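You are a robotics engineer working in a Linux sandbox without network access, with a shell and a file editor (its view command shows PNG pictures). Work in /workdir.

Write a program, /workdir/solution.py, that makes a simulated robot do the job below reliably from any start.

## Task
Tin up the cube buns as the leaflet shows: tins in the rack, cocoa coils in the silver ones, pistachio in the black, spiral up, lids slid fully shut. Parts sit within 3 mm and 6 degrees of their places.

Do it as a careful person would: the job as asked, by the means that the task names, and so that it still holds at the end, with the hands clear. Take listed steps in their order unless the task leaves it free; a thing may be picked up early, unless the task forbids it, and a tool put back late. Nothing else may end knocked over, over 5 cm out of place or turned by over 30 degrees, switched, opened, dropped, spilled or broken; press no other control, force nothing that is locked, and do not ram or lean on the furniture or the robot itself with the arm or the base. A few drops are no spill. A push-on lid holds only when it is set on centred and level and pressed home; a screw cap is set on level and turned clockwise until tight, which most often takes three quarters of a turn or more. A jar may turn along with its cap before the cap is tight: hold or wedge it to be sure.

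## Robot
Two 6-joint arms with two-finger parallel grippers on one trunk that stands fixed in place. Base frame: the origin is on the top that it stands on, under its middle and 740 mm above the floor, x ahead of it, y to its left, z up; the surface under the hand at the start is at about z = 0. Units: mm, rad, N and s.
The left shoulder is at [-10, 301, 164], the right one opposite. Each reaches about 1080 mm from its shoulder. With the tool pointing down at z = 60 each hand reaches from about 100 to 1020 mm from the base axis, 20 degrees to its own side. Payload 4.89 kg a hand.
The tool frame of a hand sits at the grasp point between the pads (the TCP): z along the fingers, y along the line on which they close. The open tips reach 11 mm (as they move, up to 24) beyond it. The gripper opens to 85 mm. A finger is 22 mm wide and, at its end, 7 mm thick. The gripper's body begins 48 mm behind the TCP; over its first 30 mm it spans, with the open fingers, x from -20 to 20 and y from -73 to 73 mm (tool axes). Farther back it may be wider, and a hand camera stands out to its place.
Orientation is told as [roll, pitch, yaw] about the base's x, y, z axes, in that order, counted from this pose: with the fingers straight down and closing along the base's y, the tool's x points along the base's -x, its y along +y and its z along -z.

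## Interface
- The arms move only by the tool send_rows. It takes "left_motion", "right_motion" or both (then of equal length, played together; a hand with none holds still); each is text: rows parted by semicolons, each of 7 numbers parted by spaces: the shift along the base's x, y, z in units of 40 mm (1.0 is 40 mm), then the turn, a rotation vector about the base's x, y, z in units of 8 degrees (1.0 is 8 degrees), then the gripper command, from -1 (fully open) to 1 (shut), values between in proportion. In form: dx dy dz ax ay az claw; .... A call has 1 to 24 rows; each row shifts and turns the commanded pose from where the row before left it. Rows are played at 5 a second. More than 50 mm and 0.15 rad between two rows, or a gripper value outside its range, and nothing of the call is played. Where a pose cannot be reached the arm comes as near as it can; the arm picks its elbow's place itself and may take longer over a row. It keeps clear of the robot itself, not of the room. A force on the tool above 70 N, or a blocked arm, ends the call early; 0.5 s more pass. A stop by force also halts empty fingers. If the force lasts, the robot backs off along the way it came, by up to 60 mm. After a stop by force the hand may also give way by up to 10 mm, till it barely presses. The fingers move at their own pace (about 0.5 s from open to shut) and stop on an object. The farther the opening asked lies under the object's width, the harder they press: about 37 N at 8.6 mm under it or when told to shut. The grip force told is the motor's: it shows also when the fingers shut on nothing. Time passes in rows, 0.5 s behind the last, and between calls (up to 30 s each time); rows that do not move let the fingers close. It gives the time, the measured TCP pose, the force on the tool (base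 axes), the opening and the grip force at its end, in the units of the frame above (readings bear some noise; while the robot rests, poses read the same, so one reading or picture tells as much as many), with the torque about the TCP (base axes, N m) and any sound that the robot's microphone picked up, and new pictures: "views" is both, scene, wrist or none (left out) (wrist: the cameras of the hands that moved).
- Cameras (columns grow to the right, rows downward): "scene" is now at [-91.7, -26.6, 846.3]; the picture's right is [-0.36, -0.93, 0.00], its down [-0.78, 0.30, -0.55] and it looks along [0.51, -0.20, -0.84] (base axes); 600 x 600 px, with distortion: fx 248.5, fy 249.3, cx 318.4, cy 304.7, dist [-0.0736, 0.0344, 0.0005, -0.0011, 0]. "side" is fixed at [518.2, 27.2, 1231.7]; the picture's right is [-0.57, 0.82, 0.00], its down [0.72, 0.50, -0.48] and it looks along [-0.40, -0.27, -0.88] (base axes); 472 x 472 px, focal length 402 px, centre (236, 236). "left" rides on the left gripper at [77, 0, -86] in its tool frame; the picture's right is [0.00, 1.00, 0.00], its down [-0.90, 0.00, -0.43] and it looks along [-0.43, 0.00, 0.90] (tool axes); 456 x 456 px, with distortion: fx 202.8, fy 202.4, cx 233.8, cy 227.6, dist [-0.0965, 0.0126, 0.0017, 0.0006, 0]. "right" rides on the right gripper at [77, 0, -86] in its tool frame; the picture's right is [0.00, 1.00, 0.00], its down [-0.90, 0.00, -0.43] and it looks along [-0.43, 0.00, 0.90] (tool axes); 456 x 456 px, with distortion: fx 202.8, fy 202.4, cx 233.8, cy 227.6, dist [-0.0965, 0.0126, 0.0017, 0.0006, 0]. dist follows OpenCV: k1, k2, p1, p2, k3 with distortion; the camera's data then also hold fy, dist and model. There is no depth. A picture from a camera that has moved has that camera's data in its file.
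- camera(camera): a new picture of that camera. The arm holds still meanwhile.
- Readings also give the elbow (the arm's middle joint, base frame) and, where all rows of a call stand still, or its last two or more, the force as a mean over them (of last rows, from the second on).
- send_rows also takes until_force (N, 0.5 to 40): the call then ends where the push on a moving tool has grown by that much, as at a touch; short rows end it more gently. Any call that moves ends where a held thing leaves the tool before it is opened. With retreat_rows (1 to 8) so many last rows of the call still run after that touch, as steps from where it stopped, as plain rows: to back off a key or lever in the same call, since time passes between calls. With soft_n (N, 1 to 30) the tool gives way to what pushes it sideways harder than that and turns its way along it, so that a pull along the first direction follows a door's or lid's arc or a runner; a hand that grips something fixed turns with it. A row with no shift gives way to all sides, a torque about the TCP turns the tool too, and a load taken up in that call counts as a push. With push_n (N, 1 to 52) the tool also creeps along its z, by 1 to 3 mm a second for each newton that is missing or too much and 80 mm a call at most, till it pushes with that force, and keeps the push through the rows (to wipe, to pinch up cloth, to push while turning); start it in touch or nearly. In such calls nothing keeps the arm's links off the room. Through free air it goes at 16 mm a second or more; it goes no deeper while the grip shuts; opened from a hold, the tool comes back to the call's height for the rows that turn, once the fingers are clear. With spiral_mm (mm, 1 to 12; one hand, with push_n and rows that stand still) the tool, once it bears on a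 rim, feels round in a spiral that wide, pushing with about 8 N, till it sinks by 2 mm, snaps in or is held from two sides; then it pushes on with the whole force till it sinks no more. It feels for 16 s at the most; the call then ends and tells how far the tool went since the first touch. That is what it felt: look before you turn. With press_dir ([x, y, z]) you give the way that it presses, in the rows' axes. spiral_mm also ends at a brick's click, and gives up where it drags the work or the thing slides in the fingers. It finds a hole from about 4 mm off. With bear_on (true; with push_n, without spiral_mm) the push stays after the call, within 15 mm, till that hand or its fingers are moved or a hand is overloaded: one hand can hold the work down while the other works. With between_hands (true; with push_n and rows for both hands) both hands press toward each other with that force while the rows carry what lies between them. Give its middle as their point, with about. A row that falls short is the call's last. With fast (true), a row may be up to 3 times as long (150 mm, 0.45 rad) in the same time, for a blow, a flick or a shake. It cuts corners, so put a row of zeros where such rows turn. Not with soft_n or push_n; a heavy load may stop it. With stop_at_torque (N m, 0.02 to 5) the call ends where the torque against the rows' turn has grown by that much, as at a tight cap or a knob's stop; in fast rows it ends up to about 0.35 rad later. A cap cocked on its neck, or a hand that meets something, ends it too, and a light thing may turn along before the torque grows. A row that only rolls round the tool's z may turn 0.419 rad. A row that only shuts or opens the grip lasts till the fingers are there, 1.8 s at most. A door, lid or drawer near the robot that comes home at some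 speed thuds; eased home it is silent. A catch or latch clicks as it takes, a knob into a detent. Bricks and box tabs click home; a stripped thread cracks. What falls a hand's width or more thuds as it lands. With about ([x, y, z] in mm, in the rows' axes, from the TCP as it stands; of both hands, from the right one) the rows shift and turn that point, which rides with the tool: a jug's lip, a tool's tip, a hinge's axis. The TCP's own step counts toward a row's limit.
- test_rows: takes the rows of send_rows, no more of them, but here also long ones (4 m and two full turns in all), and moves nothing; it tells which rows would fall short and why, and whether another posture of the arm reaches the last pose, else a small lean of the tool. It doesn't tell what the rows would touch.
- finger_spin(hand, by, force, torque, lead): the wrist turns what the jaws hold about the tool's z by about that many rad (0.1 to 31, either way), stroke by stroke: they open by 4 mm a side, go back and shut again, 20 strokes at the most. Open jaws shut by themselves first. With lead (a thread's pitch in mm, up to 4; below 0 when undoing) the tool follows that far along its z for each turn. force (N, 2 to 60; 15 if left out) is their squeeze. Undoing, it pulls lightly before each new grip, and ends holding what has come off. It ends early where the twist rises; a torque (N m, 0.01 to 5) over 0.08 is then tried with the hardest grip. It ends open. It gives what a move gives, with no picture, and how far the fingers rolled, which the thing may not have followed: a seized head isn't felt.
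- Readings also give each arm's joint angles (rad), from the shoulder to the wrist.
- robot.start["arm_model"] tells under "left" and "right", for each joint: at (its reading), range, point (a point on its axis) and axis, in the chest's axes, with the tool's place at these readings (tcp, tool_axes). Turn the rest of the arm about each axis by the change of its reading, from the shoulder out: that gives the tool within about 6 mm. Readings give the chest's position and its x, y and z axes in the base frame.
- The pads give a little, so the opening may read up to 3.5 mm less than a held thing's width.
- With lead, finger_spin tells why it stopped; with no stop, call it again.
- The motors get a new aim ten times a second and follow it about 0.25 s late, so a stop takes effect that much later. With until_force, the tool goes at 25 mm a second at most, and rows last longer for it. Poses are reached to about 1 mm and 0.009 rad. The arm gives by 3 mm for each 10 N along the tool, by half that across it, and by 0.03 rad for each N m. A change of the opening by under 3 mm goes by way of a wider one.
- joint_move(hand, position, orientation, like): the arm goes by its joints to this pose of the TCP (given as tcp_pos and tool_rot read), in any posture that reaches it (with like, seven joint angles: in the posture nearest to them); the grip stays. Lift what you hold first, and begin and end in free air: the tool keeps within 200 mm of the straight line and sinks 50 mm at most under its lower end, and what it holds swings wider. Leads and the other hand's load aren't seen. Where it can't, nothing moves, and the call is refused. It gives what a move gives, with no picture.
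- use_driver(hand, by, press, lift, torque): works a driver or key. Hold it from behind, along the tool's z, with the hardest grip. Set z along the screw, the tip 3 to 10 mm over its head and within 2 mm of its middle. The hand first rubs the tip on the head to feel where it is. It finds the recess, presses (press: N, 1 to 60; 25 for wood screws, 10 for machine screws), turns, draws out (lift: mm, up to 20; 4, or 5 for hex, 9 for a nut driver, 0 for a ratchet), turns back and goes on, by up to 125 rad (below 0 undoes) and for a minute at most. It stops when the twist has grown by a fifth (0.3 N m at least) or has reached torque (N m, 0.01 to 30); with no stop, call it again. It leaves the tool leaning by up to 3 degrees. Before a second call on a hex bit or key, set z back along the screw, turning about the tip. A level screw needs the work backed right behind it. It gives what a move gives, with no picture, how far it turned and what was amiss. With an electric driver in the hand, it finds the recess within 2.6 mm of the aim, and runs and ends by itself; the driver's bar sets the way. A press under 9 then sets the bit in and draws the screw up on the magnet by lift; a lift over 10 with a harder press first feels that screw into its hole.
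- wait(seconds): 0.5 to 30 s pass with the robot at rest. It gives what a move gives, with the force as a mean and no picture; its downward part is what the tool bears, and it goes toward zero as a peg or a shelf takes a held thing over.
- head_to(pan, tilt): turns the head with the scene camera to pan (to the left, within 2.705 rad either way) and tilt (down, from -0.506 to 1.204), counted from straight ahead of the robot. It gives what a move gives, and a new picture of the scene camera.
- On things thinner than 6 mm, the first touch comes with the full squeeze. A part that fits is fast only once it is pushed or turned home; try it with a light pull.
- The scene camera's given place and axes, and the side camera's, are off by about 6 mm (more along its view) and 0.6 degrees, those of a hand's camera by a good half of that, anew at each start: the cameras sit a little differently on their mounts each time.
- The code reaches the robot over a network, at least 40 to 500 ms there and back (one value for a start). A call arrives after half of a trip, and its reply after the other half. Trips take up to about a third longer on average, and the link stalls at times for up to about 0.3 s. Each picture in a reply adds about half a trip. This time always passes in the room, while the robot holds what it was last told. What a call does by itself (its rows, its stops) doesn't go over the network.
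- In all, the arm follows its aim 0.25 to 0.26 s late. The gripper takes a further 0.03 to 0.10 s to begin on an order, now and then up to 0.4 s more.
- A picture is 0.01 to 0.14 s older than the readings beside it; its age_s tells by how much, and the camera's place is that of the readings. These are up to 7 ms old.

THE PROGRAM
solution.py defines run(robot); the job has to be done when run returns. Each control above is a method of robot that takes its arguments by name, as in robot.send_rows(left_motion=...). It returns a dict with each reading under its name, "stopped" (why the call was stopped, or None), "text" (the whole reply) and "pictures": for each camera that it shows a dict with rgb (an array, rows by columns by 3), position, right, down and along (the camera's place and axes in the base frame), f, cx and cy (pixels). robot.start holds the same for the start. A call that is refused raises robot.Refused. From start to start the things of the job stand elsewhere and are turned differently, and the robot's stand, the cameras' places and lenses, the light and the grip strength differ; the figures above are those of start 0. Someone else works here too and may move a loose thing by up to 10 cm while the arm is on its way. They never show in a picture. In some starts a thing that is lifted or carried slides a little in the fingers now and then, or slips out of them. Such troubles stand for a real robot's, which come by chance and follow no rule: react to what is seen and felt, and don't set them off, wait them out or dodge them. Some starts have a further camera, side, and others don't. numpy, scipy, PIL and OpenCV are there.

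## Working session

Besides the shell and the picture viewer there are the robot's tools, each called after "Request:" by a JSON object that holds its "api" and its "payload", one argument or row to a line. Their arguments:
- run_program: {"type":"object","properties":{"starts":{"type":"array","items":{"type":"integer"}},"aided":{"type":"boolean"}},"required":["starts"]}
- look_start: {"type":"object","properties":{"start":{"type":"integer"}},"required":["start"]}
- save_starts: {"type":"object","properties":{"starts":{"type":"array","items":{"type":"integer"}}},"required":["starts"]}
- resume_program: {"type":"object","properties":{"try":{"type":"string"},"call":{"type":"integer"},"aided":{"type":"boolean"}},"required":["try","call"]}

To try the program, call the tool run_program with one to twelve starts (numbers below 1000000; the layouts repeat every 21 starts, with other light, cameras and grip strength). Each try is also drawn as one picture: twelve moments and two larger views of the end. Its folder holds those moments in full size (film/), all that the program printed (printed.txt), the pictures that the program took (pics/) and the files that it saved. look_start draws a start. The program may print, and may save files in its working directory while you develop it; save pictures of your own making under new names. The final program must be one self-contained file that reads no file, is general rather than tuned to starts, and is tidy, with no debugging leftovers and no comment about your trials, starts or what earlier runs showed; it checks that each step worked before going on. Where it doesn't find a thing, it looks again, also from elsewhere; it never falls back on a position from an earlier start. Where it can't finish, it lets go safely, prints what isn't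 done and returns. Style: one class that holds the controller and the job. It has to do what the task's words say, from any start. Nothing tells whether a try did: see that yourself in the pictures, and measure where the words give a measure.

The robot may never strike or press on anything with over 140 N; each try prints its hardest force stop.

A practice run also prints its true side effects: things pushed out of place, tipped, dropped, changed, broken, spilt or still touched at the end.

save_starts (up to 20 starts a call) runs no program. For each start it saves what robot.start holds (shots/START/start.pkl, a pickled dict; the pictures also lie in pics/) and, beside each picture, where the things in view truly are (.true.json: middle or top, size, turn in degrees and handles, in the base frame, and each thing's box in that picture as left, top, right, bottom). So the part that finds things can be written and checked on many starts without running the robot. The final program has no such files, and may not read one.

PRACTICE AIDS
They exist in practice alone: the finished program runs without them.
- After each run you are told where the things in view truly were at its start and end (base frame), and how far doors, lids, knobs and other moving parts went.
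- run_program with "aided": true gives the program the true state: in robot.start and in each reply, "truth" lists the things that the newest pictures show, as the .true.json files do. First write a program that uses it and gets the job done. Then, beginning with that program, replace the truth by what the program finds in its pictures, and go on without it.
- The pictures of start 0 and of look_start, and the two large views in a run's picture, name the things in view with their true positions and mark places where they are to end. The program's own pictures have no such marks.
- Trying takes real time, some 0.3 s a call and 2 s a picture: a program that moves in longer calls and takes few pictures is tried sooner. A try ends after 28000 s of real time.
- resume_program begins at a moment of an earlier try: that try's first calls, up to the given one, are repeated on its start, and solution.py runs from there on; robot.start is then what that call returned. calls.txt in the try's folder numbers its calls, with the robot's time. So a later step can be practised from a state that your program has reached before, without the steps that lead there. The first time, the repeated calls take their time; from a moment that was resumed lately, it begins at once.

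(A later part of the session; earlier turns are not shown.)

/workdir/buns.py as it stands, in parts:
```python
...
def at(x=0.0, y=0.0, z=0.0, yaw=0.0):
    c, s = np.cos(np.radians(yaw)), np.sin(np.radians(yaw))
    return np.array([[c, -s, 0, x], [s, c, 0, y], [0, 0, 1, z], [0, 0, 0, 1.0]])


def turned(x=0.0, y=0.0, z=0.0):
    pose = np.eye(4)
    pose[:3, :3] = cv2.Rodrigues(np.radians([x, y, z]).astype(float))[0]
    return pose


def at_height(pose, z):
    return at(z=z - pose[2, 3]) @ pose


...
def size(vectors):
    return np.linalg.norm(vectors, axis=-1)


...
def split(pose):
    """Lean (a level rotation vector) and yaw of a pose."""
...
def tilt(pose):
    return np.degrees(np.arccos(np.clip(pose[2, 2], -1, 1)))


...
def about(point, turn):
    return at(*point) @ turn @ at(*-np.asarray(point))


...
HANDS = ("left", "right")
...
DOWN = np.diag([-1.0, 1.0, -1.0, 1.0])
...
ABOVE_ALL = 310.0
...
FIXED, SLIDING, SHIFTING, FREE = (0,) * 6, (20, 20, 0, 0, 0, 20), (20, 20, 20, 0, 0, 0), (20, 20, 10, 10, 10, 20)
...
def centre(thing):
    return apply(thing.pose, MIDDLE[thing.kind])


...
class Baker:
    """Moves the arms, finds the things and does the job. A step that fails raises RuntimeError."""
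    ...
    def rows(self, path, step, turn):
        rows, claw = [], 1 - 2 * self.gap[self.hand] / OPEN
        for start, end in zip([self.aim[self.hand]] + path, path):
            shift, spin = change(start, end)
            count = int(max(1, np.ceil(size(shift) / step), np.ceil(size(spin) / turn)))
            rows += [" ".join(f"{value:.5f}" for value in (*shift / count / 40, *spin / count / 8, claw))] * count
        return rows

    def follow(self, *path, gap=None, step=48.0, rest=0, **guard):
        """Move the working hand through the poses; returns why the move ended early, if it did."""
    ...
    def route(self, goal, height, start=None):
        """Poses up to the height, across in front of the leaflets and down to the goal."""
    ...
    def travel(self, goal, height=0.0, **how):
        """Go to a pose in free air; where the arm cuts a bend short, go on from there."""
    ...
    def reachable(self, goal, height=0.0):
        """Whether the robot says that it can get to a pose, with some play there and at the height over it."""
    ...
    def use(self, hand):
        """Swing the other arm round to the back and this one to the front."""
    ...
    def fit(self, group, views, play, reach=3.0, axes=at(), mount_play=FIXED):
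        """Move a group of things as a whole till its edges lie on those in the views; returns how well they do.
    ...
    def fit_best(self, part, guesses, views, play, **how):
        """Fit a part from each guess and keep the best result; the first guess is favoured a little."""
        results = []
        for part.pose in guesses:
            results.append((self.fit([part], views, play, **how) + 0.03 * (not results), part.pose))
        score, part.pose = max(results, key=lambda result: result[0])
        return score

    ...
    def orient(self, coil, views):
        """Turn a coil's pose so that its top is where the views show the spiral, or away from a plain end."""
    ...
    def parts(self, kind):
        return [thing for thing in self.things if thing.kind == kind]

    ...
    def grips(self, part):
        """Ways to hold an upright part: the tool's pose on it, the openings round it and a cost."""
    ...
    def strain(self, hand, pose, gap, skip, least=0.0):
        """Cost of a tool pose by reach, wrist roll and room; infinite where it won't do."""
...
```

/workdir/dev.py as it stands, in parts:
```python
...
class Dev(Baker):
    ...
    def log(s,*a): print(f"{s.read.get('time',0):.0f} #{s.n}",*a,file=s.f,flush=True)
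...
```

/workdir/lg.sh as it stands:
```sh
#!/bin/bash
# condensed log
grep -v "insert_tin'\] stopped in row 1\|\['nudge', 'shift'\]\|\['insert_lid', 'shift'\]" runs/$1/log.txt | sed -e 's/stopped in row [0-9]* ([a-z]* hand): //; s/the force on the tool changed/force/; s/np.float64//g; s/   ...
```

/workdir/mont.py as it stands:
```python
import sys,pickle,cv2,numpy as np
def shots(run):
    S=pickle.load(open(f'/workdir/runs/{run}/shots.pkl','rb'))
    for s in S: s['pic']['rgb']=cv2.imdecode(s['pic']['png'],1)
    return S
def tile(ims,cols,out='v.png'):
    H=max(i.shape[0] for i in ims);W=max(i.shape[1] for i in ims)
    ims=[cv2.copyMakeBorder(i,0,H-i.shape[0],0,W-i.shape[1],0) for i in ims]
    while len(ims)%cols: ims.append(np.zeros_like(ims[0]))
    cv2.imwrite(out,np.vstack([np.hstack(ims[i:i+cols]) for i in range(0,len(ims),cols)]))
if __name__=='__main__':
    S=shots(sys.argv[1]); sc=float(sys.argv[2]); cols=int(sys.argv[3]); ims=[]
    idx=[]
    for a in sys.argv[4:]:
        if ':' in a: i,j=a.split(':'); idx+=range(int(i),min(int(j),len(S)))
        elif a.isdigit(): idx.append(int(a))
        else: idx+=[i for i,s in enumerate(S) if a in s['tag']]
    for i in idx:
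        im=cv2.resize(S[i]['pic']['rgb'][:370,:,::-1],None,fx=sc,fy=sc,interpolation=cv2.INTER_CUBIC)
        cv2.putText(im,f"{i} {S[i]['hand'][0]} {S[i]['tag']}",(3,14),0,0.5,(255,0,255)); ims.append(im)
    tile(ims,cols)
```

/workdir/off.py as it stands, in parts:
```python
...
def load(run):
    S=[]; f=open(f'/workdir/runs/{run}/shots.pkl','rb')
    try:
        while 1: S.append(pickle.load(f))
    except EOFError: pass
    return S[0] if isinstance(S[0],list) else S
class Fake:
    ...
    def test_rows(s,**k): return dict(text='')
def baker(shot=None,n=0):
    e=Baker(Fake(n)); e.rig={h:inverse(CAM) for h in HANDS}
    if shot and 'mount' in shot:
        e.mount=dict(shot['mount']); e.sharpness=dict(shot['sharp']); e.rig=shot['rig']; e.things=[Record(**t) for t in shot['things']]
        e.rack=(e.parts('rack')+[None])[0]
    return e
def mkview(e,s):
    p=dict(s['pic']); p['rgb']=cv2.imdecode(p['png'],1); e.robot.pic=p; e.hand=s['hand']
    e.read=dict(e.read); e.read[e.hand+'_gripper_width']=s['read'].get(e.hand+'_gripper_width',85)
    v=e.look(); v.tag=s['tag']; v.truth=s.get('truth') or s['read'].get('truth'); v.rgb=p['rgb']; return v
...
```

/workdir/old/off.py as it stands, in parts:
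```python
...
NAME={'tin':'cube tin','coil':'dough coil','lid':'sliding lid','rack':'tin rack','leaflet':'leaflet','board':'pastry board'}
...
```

```bash
cd /workdir && cat > solution.py <<'E'
import sys; sys.path.insert(0,'/workdir')
from buns import *
def run(robot):
    e=Baker(robot)
    for e.hand in HANDS: e.follow(at_height(e.aim[e.hand], ABOVE_ALL + 40))
    e.use('right'); e.travel(at(300,-300,200)@DOWN,200)
    f=open('log.txt','w')
    def test(pose):
        path=e.route(pose,0); path=[path[i] for i in np.unique(np.linspace(0,len(path)-1,12).round().astype(int))]
        return robot.test_rows(right_motion=';'.join(e.rows(path,4000,180)))['text']
    n=0
    for r in (110,125,145,170):
      for z in (30,130):
        s=''
        for yaw in (0,180):
          for lean in (15,30,45,60):
            pose=at(60,-420,0,-7)@at(r,0,z)@turned(y=lean)@at(yaw=yaw)@DOWN
            t=test(pose); s+=' %s%d:%s'%('ci' if yaw==0 else 'co',lean,'ok' if 'fall short' not in t else 'NO')
            if 'fall short' in t and r==125 and lean in(30,45): print(r,z,yaw,lean,t,file=f)
        print(r,z,s,file=f)
    lid=Record(kind='lid',pose=at(184.7,-434.7,0,-112),slot=None,sort=None)
    for g in e.grips(lid):
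        p=lid.pose@g.pose
        if np.isfinite(e.strain('right',p,g.wide,[lid])): print(g.width,np.round(p[:3,3]),round(tilt(p@DOWN)),test(p),test(at_height(p,125)),e.reachable(p,0),e.reachable(p,125),file=f)
E
```

```text
(no output)
```

Request:
{"api": "run_program", "payload": {
  "starts": [23],
  "aided": true
}}

```text
start 23: the program ran to its end; ended at 19 s after 82 calls; force stops 0; side effects: none; picture: runs/019_start23/film.png
truly, at the start (base frame, mm): tin rack middle [254.0, -161.0, 15.0], turned -91.0 degrees; cube tin middle [267.0, 114.0, 28.0], turned -98.0 degrees; cocoa dough coil middle [90.0, -52.0, 14.0], turned 50.0 degrees; sliding lid middle [87.0, -286.0, 13.0], turned 118.0 degrees; cube tin middle [133.0, 235.0, 28.0], turned 120.0 degrees; pistachio dough coil middle [442.0, -123.0, 19.0], turned -54.0 degrees; sliding lid middle [270.0, -556.0, 13.0], turned -84.0 degrees; cube tin middle [502.0, 159.0, 28.0], turned -161.0 degrees; cocoa dough coil middle [414.0, -32.0, 22.0], turned 46.0 degrees; sliding lid middle [383.0, -497.0, 13.0], turned -147.0 degrees; cube tin middle [383.0, 71.0, 28.0], turned -138.0 degrees; pistachio dough coil middle [50.0, 109.0, 14.0], turned 126.0 degrees; sliding lid middle [185.0, -435.0, 13.0], turned -112.0 degrees; leaflet middle [599.0, -174.0, 133.0], turned -95.0 degrees; pastry board middle [393.0, -146.0, 4.0], turned -84.0 degrees
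truly, at the end (base frame, mm): tin rack middle [254.0, -161.0, 15.0], turned -91.0 degrees; cube tin middle [267.0, 114.0, 28.0], turned -98.0 degrees; cocoa dough coil middle [90.0, -52.0, 14.0], turned 50.0 degrees; sliding lid middle [87.0, -286.0, 13.0], turned 118.0 degrees; cube tin middle [133.0, 235.0, 28.0], turned 120.0 degrees; pistachio dough coil middle [442.0, -123.0, 19.0], turned -54.0 degrees; sliding lid middle [270.0, -556.0, 13.0], turned -84.0 degrees; cube tin middle [502.0, 159.0, 28.0], turned -161.0 degrees; cocoa dough coil middle [414.0, -32.0, 22.0], turned 46.0 degrees; sliding lid middle [383.0, -497.0, 13.0], turned -147.0 degrees; cube tin middle [383.0, 71.0, 28.0], turned -138.0 degrees; pistachio dough coil middle [50.0, 109.0, 14.0], turned 126.0 degrees; sliding lid middle [185.0, -435.0, 13.0], turned -112.0 degrees; pastry board middle [393.0, -146.0, 4.0], turned -84.0 degrees; leaflet middle [599.0, -174.0, 133.0], turned -95.0 degrees
```

```bash
cd /workdir && cut -c1-520 runs/019_start23/log.txt
```

```text
110 30  ci15:NO ci30:NO ci45:ok ci60:ok co15:NO co30:NO co45:NO co60:ok
110 130  ci15:NO ci30:NO ci45:NO ci60:ok co15:NO co30:NO co45:NO co60:NO
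125 30 180 30 right hand would fall short: row 9, 10, 11, 12 (row 9: the arm would meet the robot's body; short by 17.0 mm and 0.209 rad; another posture of the arm reaches the last pose)
125 30  ci15:NO ci30:ok ci45:ok ci60:ok co15:NO co30:NO co45:ok co60:ok
125 130 0 30 right hand would fall short: row 5 (row 5: the arm would meet the robot's body; short by 36.0 mm and 0.087 rad; no clear posture reaches the last pose from here; it does with the tool turned by [-0.227, 0.035, 0.14] rad about the base axes)
125 130 180 30 right hand would fall short: row 9, 10, 11, 12 (row 9: the arm would meet the robot's body; short by 5.0 mm and 0.087 rad; no clear posture reaches the last pose from here; it does with the tool turned by [-0.227, 0.035, 0.122] rad about the base axes)
125 130  ci15:NO ci30:NO ci45:ok ci60:ok co15:NO co30:NO co45:ok co60:ok
145 30  ci15:NO ci30:ok ci45:ok ci60:ok co15:NO co30:ok co45:ok co60:ok
145 130  ci15:NO ci30:ok ci45:ok ci60:ok co15:NO co30:ok co45:ok co60:ok
170 30  ci15:ok ci30:ok ci45:ok ci60:ok co15:ok co30:ok co45:ok co60:ok
170 130  ci15:ok ci30:ok ci45:ok ci60:ok co15:ok co30:ok co45:ok co60:ok
70 [ 189. -436.   21.] 30 right hand would fall short: row 8, 9, 10, 11, 12 (row 8: the arm would meet the robot's body; short by 6.0 mm and 0.07 rad; another posture of the arm reaches the last pose) right hand would fall short: row 9, 10, 11, 12 (row 9: the arm would meet the robot's body; short by 22.0 mm and 0.367 rad; no clear posture reaches the last pose from here; it does with the tool turned by [-0.209, 0.087, 0.122] rad about the base axes) False False
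70 [ 189. -436.   21.] 30 right hand would fall short: row 4, 5 (row 4: the arm would meet the robot's body; short by 13.0 mm and 0.035 rad; another posture of the arm reaches the last pose) right hand would fall short: row 5 (row 5: the arm would meet the robot's body; short by 35.0 mm and 0.105 rad; no clear posture reaches the last pose from here; it does with the tool turned by [-0.209, 0.087, 0.14] rad about the base axes) False False
70 [ 191. -437.   21.] 45 every row is in reach right hand would fall short: row 7 (row 7: the arm would meet the robot's body; short by 5.0 mm and 0.017 rad; no clear posture reaches the last pose from here; it does with the tool turned by [-0.175, 0.07, 0.192] rad about the base axes) True False
```

```bash
cd /workdir && for r in 26 27 28 36 38; do echo == $r; ./lg.sh 018_start$r 150 | grep -B2 -A4 "BACK OUT holding False\|INSPECT FAILED" | grep -v "verify\|content"; done; echo; grep -h " inspect" runs/018*/log.txt | awk '{print $4}' | sort -n | head -8 | tr '\n' ' '; grep -h " inspect" runs/018*/log.txt | awk '{print $5}' | sort -n | head -8 | tr '\n' ' '; grep -h " hold" runs/018*/log.txt | awk '{print $4}' | sort | head -8 | tr '\n' ' ';  grep -ho " verify.* True q[0-9.]*" runs/018*/log.txt | awk '{print $4}' | sort | head -8 | tr '\n' ' '; grep -h "discover" runs/018*/log.txt | grep -o " q[0-9.]*" | sort | head -8 | tr '\n' ' '
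```

```text
== 26
164 #35 inspect 0.96 0.97 (347.0,186.8,0.0 y176 t0) [ 0.1 -0.2 0. ] ERR[ 0. -0.2 -0. ] tilt0
173 #35 stop ['insert_tin', 'travel'] the held thing left the tool; [346.3 181.8 124.1] F [-0.4 0.4 0. ] w 0.0 []
173 #35 BACK OUT holding False the held thing left the tool; 
174 #35 SEEK tin [346.3 181.8 124.1]
185 #39 discover tin ['(357.3,220.1,0.0 y19 t0) s1 q1.03 l-1.9 ERR[0.3 0.1 0. ] tilt0'] 
185 #39 PLAN tin (357.3,220.1,0.0 y19 t0) -> 3 right lean 0/0 w 56 cost 16 
193 #41 inspect 0.96 0.93 (357.1,220.1,0.0 y20 t0) [-0.2 0. 0. ] ERR[ 0.1 0.1 -0. ] tilt0
--
538 #95 inspect 0.94 0.87 (45.2,-283.2,0.0 y-158 t0) [1. 0.2 0. ] ERR[ 1.2 0.8 -0.3] tilt0
548 #95 stop ['insert_lid', 'travel'] the held thing left the tool; [ 56.9 -234.3 133.8] F [ 0.1 0. -0.2] w 0.2 []
548 #95 BACK OUT holding False the held thing left the tool; 
549 #95 SEEK lid [ 56.9 -234.3 133.8]
559 #99 discover lid ['(13.1,-251.5,0.0 y-105 t0) sNone q1.04 l0.0 ERR[ 0.1 0.5 -0.3] tilt0'] 
559 #99 PLAN lid (13.1,-251.5,0.0 y-105 t0) -> 3 left lean 0/0 w 3 cost 1 
568 #101 inspect 0.94 0.80 (13.0,-251.7,0.0 y-105 t0) [-0. -0.2 0. ] ERR[ 0. 0.3 -0.3] tilt0
== 27
112 #28 PLAN tin (224.8,107.8,0.0 y65 t0) -> 0 right lean 0/0 w 56 cost 14 
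125 #30 inspect 0.86 0.77 (224.5,108.2,0.0 y65 t0) [-0.3 0.4 0. ] ERR[-0.5 0.2 0. ] tilt0
133 #30 BACK OUT holding False the fingers did not close on the part
134 #30 SEEK tin [223.9 109.1 52.2]
141 #34 discover tin ['(311.0,120.6,0.0 y61 t0) s0 q0.92 l-0.8 ERR[ 0. -0.4 0. ] tilt0'] 
141 #34 PLAN tin (311.0,120.6,0.0 y61 t0) -> 2 right lean 0/0 w 56 cost 15 
148 #36 inspect 0.90 0.82 (311.2,120.7,0.0 y61 t0) [0.1 0. 0. ] ERR[ 0.2 -0.3 -0. ] tilt0
== 28
336 #62 PLAN coil (142.4,-82.8,0.0 y0 t0) -> 3 right lean 0/0 w 42 cost 1 
341 #64 INSPECT FAILED 0.62 0.62 (142.4,-82.8,0.0 y-0 t0) [-0.1 0. 0. ] ERR[-0.6 0.2 -0.3] tilt0
341 #64 SEEK coil [142.4 -82.8 13.5]
350 #68 discover coil ['(142.2,-82.5,0.0 y-0 t0) s1 q0.65 l-0.2 ERR[-0.8 0.5 -0.3] tilt0'] 
350 #68 PLAN coil (142.2,-82.5,0.0 y-0 t0) -> 3 right lean 0/0 w 42 cost 1 
356 #70 inspect 0.69 0.55 (142.4,-82.7,0.0 y-0 t0) [ 0.1 -0.2 0. ] ERR[-0.6 0.3 -0.3] tilt0
--
562 #99 inspect 0.85 0.89 (172.8,-333.6,3.0 y-160 t4) [0.8 1. 3. ] ERR[0.1 2. 2.7] tilt0
572 #99 stop ['insert_lid', 'travel'] the held thing left the tool; [ 171.2 -300.9 132.6] F [-0.1 -0.1 0.5] w 0.1 []
572 #99 BACK OUT holding False the held thing left the tool; 
573 #99 SEEK lid [ 171.2 -300.9 132.6]
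584 #103 discover lid ['(163.1,-322.5,0.0 y-145 t0) sNone q1.08 l0.1 ERR[-0.9 0.5 -0.3] tilt0'] 
584 #103 PLAN lid (163.1,-322.5,0.0 y-145 t0) -> 3 right lean 30/30 w 3 cost 41 
592 #105 inspect 0.82 0.80 (163.8,-321.7,2.0 y-145 t5) [0.7 0.8 2. ] ERR[-1.1 1.9 1.7] tilt0
== 36
241 #50 inspect 0.72 0.58 (328.6,279.7,0.0 y-0 t0) [-0. 0.2 0. ] ERR[-0.4 0.7 -0.3] tilt0
248 #50 stop ['insert_coil', 'travel'] the held thing left the tool; [324. 267.5 111.6] F [-0.5 0. -0.3] w 35.9 []
248 #50 BACK OUT holding False the held thing left the tool; 
250 #50 SEEK coil [324. 267.5 111.6]
258 #54 discover coil ['(324.2,282.0,0.0 y0 t0) s1 q0.68 l-0.1 ERR[-0.8 -0. -0.3] tilt0'] 
258 #54 PLAN coil (324.2,282.0,0.0 y0 t0) -> 1 right lean 0/0 w 42 cost 0 
266 #56 inspect 0.71 0.57 (324.1,282.3,0.0 y-1 t0) [-0.1 0.3 0. ] ERR[-0.9 0.3 -0.3] tilt0
== 38
267 #43 PLAN tin (120.9,286.4,0.0 y51 t0) -> 2 right lean 0/0 w 2 cost 74 
277 #45 INSPECT FAILED 0.55 0.55 (120.7,286.5,0.0 y51 t0) [-0.2 0.1 0. ] ERR[85.7 40.5 -0. ] tilt0
277 #45 SEEK tin [120.7 286.5 28. ]
292 #49 discover tin ['(34.4,245.9,0.0 y49 t0) s0 q1.01 l-0.6 ERR[-0.6 -0.1 0. ] tilt0'] 
292 #49 PLAN tin (34.4,245.9,0.0 y49 t0) -> 2 right lean 0/0 w 56 cost 15 
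301 #51 inspect 0.91 0.88 (34.6,245.7,0.0 y49 t0) [ 0.1 -0.1 0. ] ERR[-0.4 -0.3 0. ] tilt0

0.65 0.68 0.69 0.70 0.71 0.71 0.71 0.72 0.55 0.57 0.58 0.58 0.62 0.63 0.63 0.64 OUT OUT OUT OUT OUT OUT OUT OUT q q q q q q q q  q0.65  q0.67  q0.68  q0.74  q0.74  q0.74  q0.74  q0.75 
```

```bash
cd /workdir && cat > t20.py <<'E'
from off import *
import os
if not os.path.exists('insp.pkl'):
    D=[]
    for run in sorted(glob.glob('runs/01[78]_*')):
        S=load(run[5:]); L=open(run+'/log.txt').read()
        import re
        for m in re.finditer(r'PLAN (\w+) \((\S+?),(\S+?),.*\n\d+ #(\d+) +inspect',L):
            n=int(m.group(4)); xy=np.array([float(m.group(2)),float(m.group(3))])
            D.append((run[5:],m.group(1),xy,[s for s in S[n-2:n] if s['tag']=='inspect']))
    pickle.dump(D,open('insp.pkl','wb'))
D=pickle.load(open('insp.pkl','rb'))
for run,kind,xy,ss in D:
    e=baker(ss[-1]); V=[mkview(e,s) for s in ss]
    p=min(e.parts(kind),key=lambda p:size(p.pose[:2,3]-xy)); b=p.pose
    t=min([t for t in ss[-1]['truth'] if NAME[kind] in t['name']],key=lambda t:size(t['centre']-centre(p)))
    e.fit_best(p,[p.pose],V,FREE,reach=4)
    if kind=='coil': e.orient(p,V)
    qf=e.fit([p],V,SHIFTING,2); free=p.pose
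    level=about(centre(p),turned(*-split(free)[0]))@free
    p.pose=at_height(level,0); q0=e.fit([p],V,SLIDING,2); g=p.pose
    p.pose=level; q1=e.fit([p],V,(20,20,20,0,0,20),2)
    if tilt(free)>2.4 and kind!='coil' or tilt(free)>5 or t['tilt'] or abs(p.pose[2,3])>1.5: print(run,kind,len(V),'true t',t['tilt'],'z',t['foot_top_z'][0],'| free t%.0f z%.1f q%.2f'%(tilt(free),free[2,3],qf),'| ground q%.2f'%q0,'| level z%.1f q%.2f'%(p.pose[2,3],q1))
E
python t20.py | sort -k2,2 -k6,6n | cut -c5- | awk 'NR%1==0' | head -90
```

```text
start12 coil 2 true t 0 z 8.0 | free t0 z8.0 q0.93 | ground q0.53 | level z8.0 q0.92
start12 coil 2 true t 0 z 8.0 | free t3 z7.4 q1.00 | ground q0.52 | level z7.8 q0.90
start22 coil 2 true t 0 z 8.0 | free t3 z7.6 q0.98 | ground q0.59 | level z7.9 q0.93
start22 coil 2 true t 0 z 8.0 | free t3 z8.5 q0.89 | ground q0.48 | level z8.8 q0.88
start23 coil 2 true t 0 z 8.0 | free t3 z7.5 q0.91 | ground q0.54 | level z7.9 q0.90
start25 coil 2 true t 0 z 8.0 | free t2 z7.9 q0.81 | ground q0.46 | level z8.0 q0.79
start25 coil 2 true t 0 z 8.0 | free t3 z7.8 q0.93 | ground q0.45 | level z8.1 q0.95
start26 coil 2 true t 0 z 8.0 | free t3 z8.8 q0.96 | ground q0.41 | level z8.9 q0.95
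start27 coil 2 true t 0 z 8.0 | free t2 z7.4 q1.04 | ground q0.57 | level z7.8 q0.98
start27 coil 2 true t 0 z 8.0 | free t3 z8.6 q0.92 | ground q0.45 | level z8.8 q0.93
start28 coil 2 true t 0 z 8.0 | free t2 z7.3 q0.97 | ground q0.55 | level z7.6 q0.91
start30 coil 2 true t 0 z 8.0 | free t3 z7.7 q1.00 | ground q0.54 | level z8.0 q0.94
start31 coil 2 true t 0 z 8.0 | free t1 z8.3 q0.93 | ground q0.44 | level z8.4 q0.92
start31 coil 2 true t 0 z 8.0 | free t3 z7.5 q0.99 | ground q0.56 | level z8.0 q0.92
start35 coil 2 true t 0 z 8.0 | free t3 z7.8 q0.96 | ground q0.58 | level z8.0 q0.92
start36 coil 2 true t 0 z 8.0 | free t3 z8.4 q0.93 | ground q0.48 | level z8.7 q0.86
start38 coil 2 true t 0 z 8.0 | free t1 z7.3 q0.85 | ground q0.41 | level z7.5 q0.79
start38 coil 2 true t 0 z 8.0 | free t1 z8.3 q0.85 | ground q0.43 | level z8.2 q0.85
start39 coil 2 true t 0 z 0.0 | free t4 z1.8 q0.74 | ground q0.65 | level z1.8 q0.75
start39 coil 2 true t 0 z 8.0 | free t2 z7.8 q0.94 | ground q0.53 | level z8.0 q0.87
start22 coil 2 true t 14 z -1.0 | free t14 z5.2 q0.84 | ground q0.68 | level z2.7 q0.80
start36 coil 2 true t 14 z -2.0 | free t16 z5.8 q0.83 | ground q0.44 | level z5.7 q0.53
start38 coil 2 true t 14 z -2.0 | free t12 z5.6 q0.83 | ground q0.47 | level z6.7 q0.53
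start23 coil 2 true t 17 z -3.0 | free t16 z5.8 q0.88 | ground q0.48 | level z5.0 q0.52
start26 coil 2 true t 17 z -3.0 | free t18 z6.9 q0.91 | ground q0.53 | level z5.4 q0.74
start39 coil 2 true t 17 z -3.0 | free t17 z6.0 q0.80 | ground q0.50 | level z5.9 q0.78
start36 coil 2 true t 19 z -2.0 | free t18 z6.5 q0.86 | ground q0.58 | level z2.7 q0.67
start0 lid 2 true t 0 z 0.0 | free t3 z0.8 q0.93 | ground q0.90 | level z-0.3 q0.90
start0 lid 2 true t 0 z 0.0 | free t5 z0.7 q0.90 | ground q0.91 | level z0.4 q0.91
start12 lid 2 true t 0 z 0.0 | free t5 z0.6 q0.79 | ground q0.89 | level z0.3 q0.89
start23 lid 2 true t 0 z 0.0 | free t1 z1.5 q0.98 | ground q0.92 | level z1.5 q0.98
start25 lid 2 true t 0 z 0.0 | free t0 z1.8 q0.86 | ground q0.75 | level z1.8 q0.86
start28 lid 2 true t 0 z 0.0 | free t4 z3.0 q0.85 | ground q0.88 | level z1.6 q0.91
start28 lid 2 true t 0 z 0.0 | free t5 z0.4 q0.74 | ground q0.88 | level z0.4 q0.89
start28 lid 2 true t 0 z 0.0 | free t5 z1.2 q0.79 | ground q0.91 | level z0.8 q0.92
start28 lid 2 true t 0 z 0.0 | free t5 z2.0 q0.82 | ground q0.89 | level z1.8 q0.94
start30 lid 2 true t 0 z 0.0 | free t0 z1.7 q1.09 | ground q1.01 | level z1.8 q1.08
start30 lid 2 true t 0 z 0.0 | free t1 z1.6 q0.92 | ground q0.88 | level z1.8 q0.95
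start31 lid 2 true t 0 z 0.0 | free t4 z1.7 q0.86 | ground q0.99 | level z0.4 q1.00
start31 lid 2 true t 0 z 0.0 | free t4 z2.1 q0.77 | ground q0.86 | level z1.2 q0.88
start31 lid 2 true t 0 z 0.0 | free t6 z1.7 q0.75 | ground q0.90 | level z1.0 q0.91
start36 lid 2 true t 0 z 0.0 | free t4 z0.6 q0.84 | ground q0.89 | level z-0.4 q0.89
start38 lid 2 true t 0 z 0.0 | free t1 z1.4 q1.07 | ground q1.02 | level z1.7 q1.07
start39 lid 2 true t 0 z 0.0 | free t5 z1.1 q0.72 | ground q0.82 | level z0.8 q0.84
start39 lid 2 true t 0 z 0.0 | free t5 z1.5 q0.85 | ground q0.99 | level z0.9 q1.03
start39 lid 2 true t 0 z 0.0 | free t6 z1.1 q0.91 | ground q1.07 | level z1.0 q1.12
```

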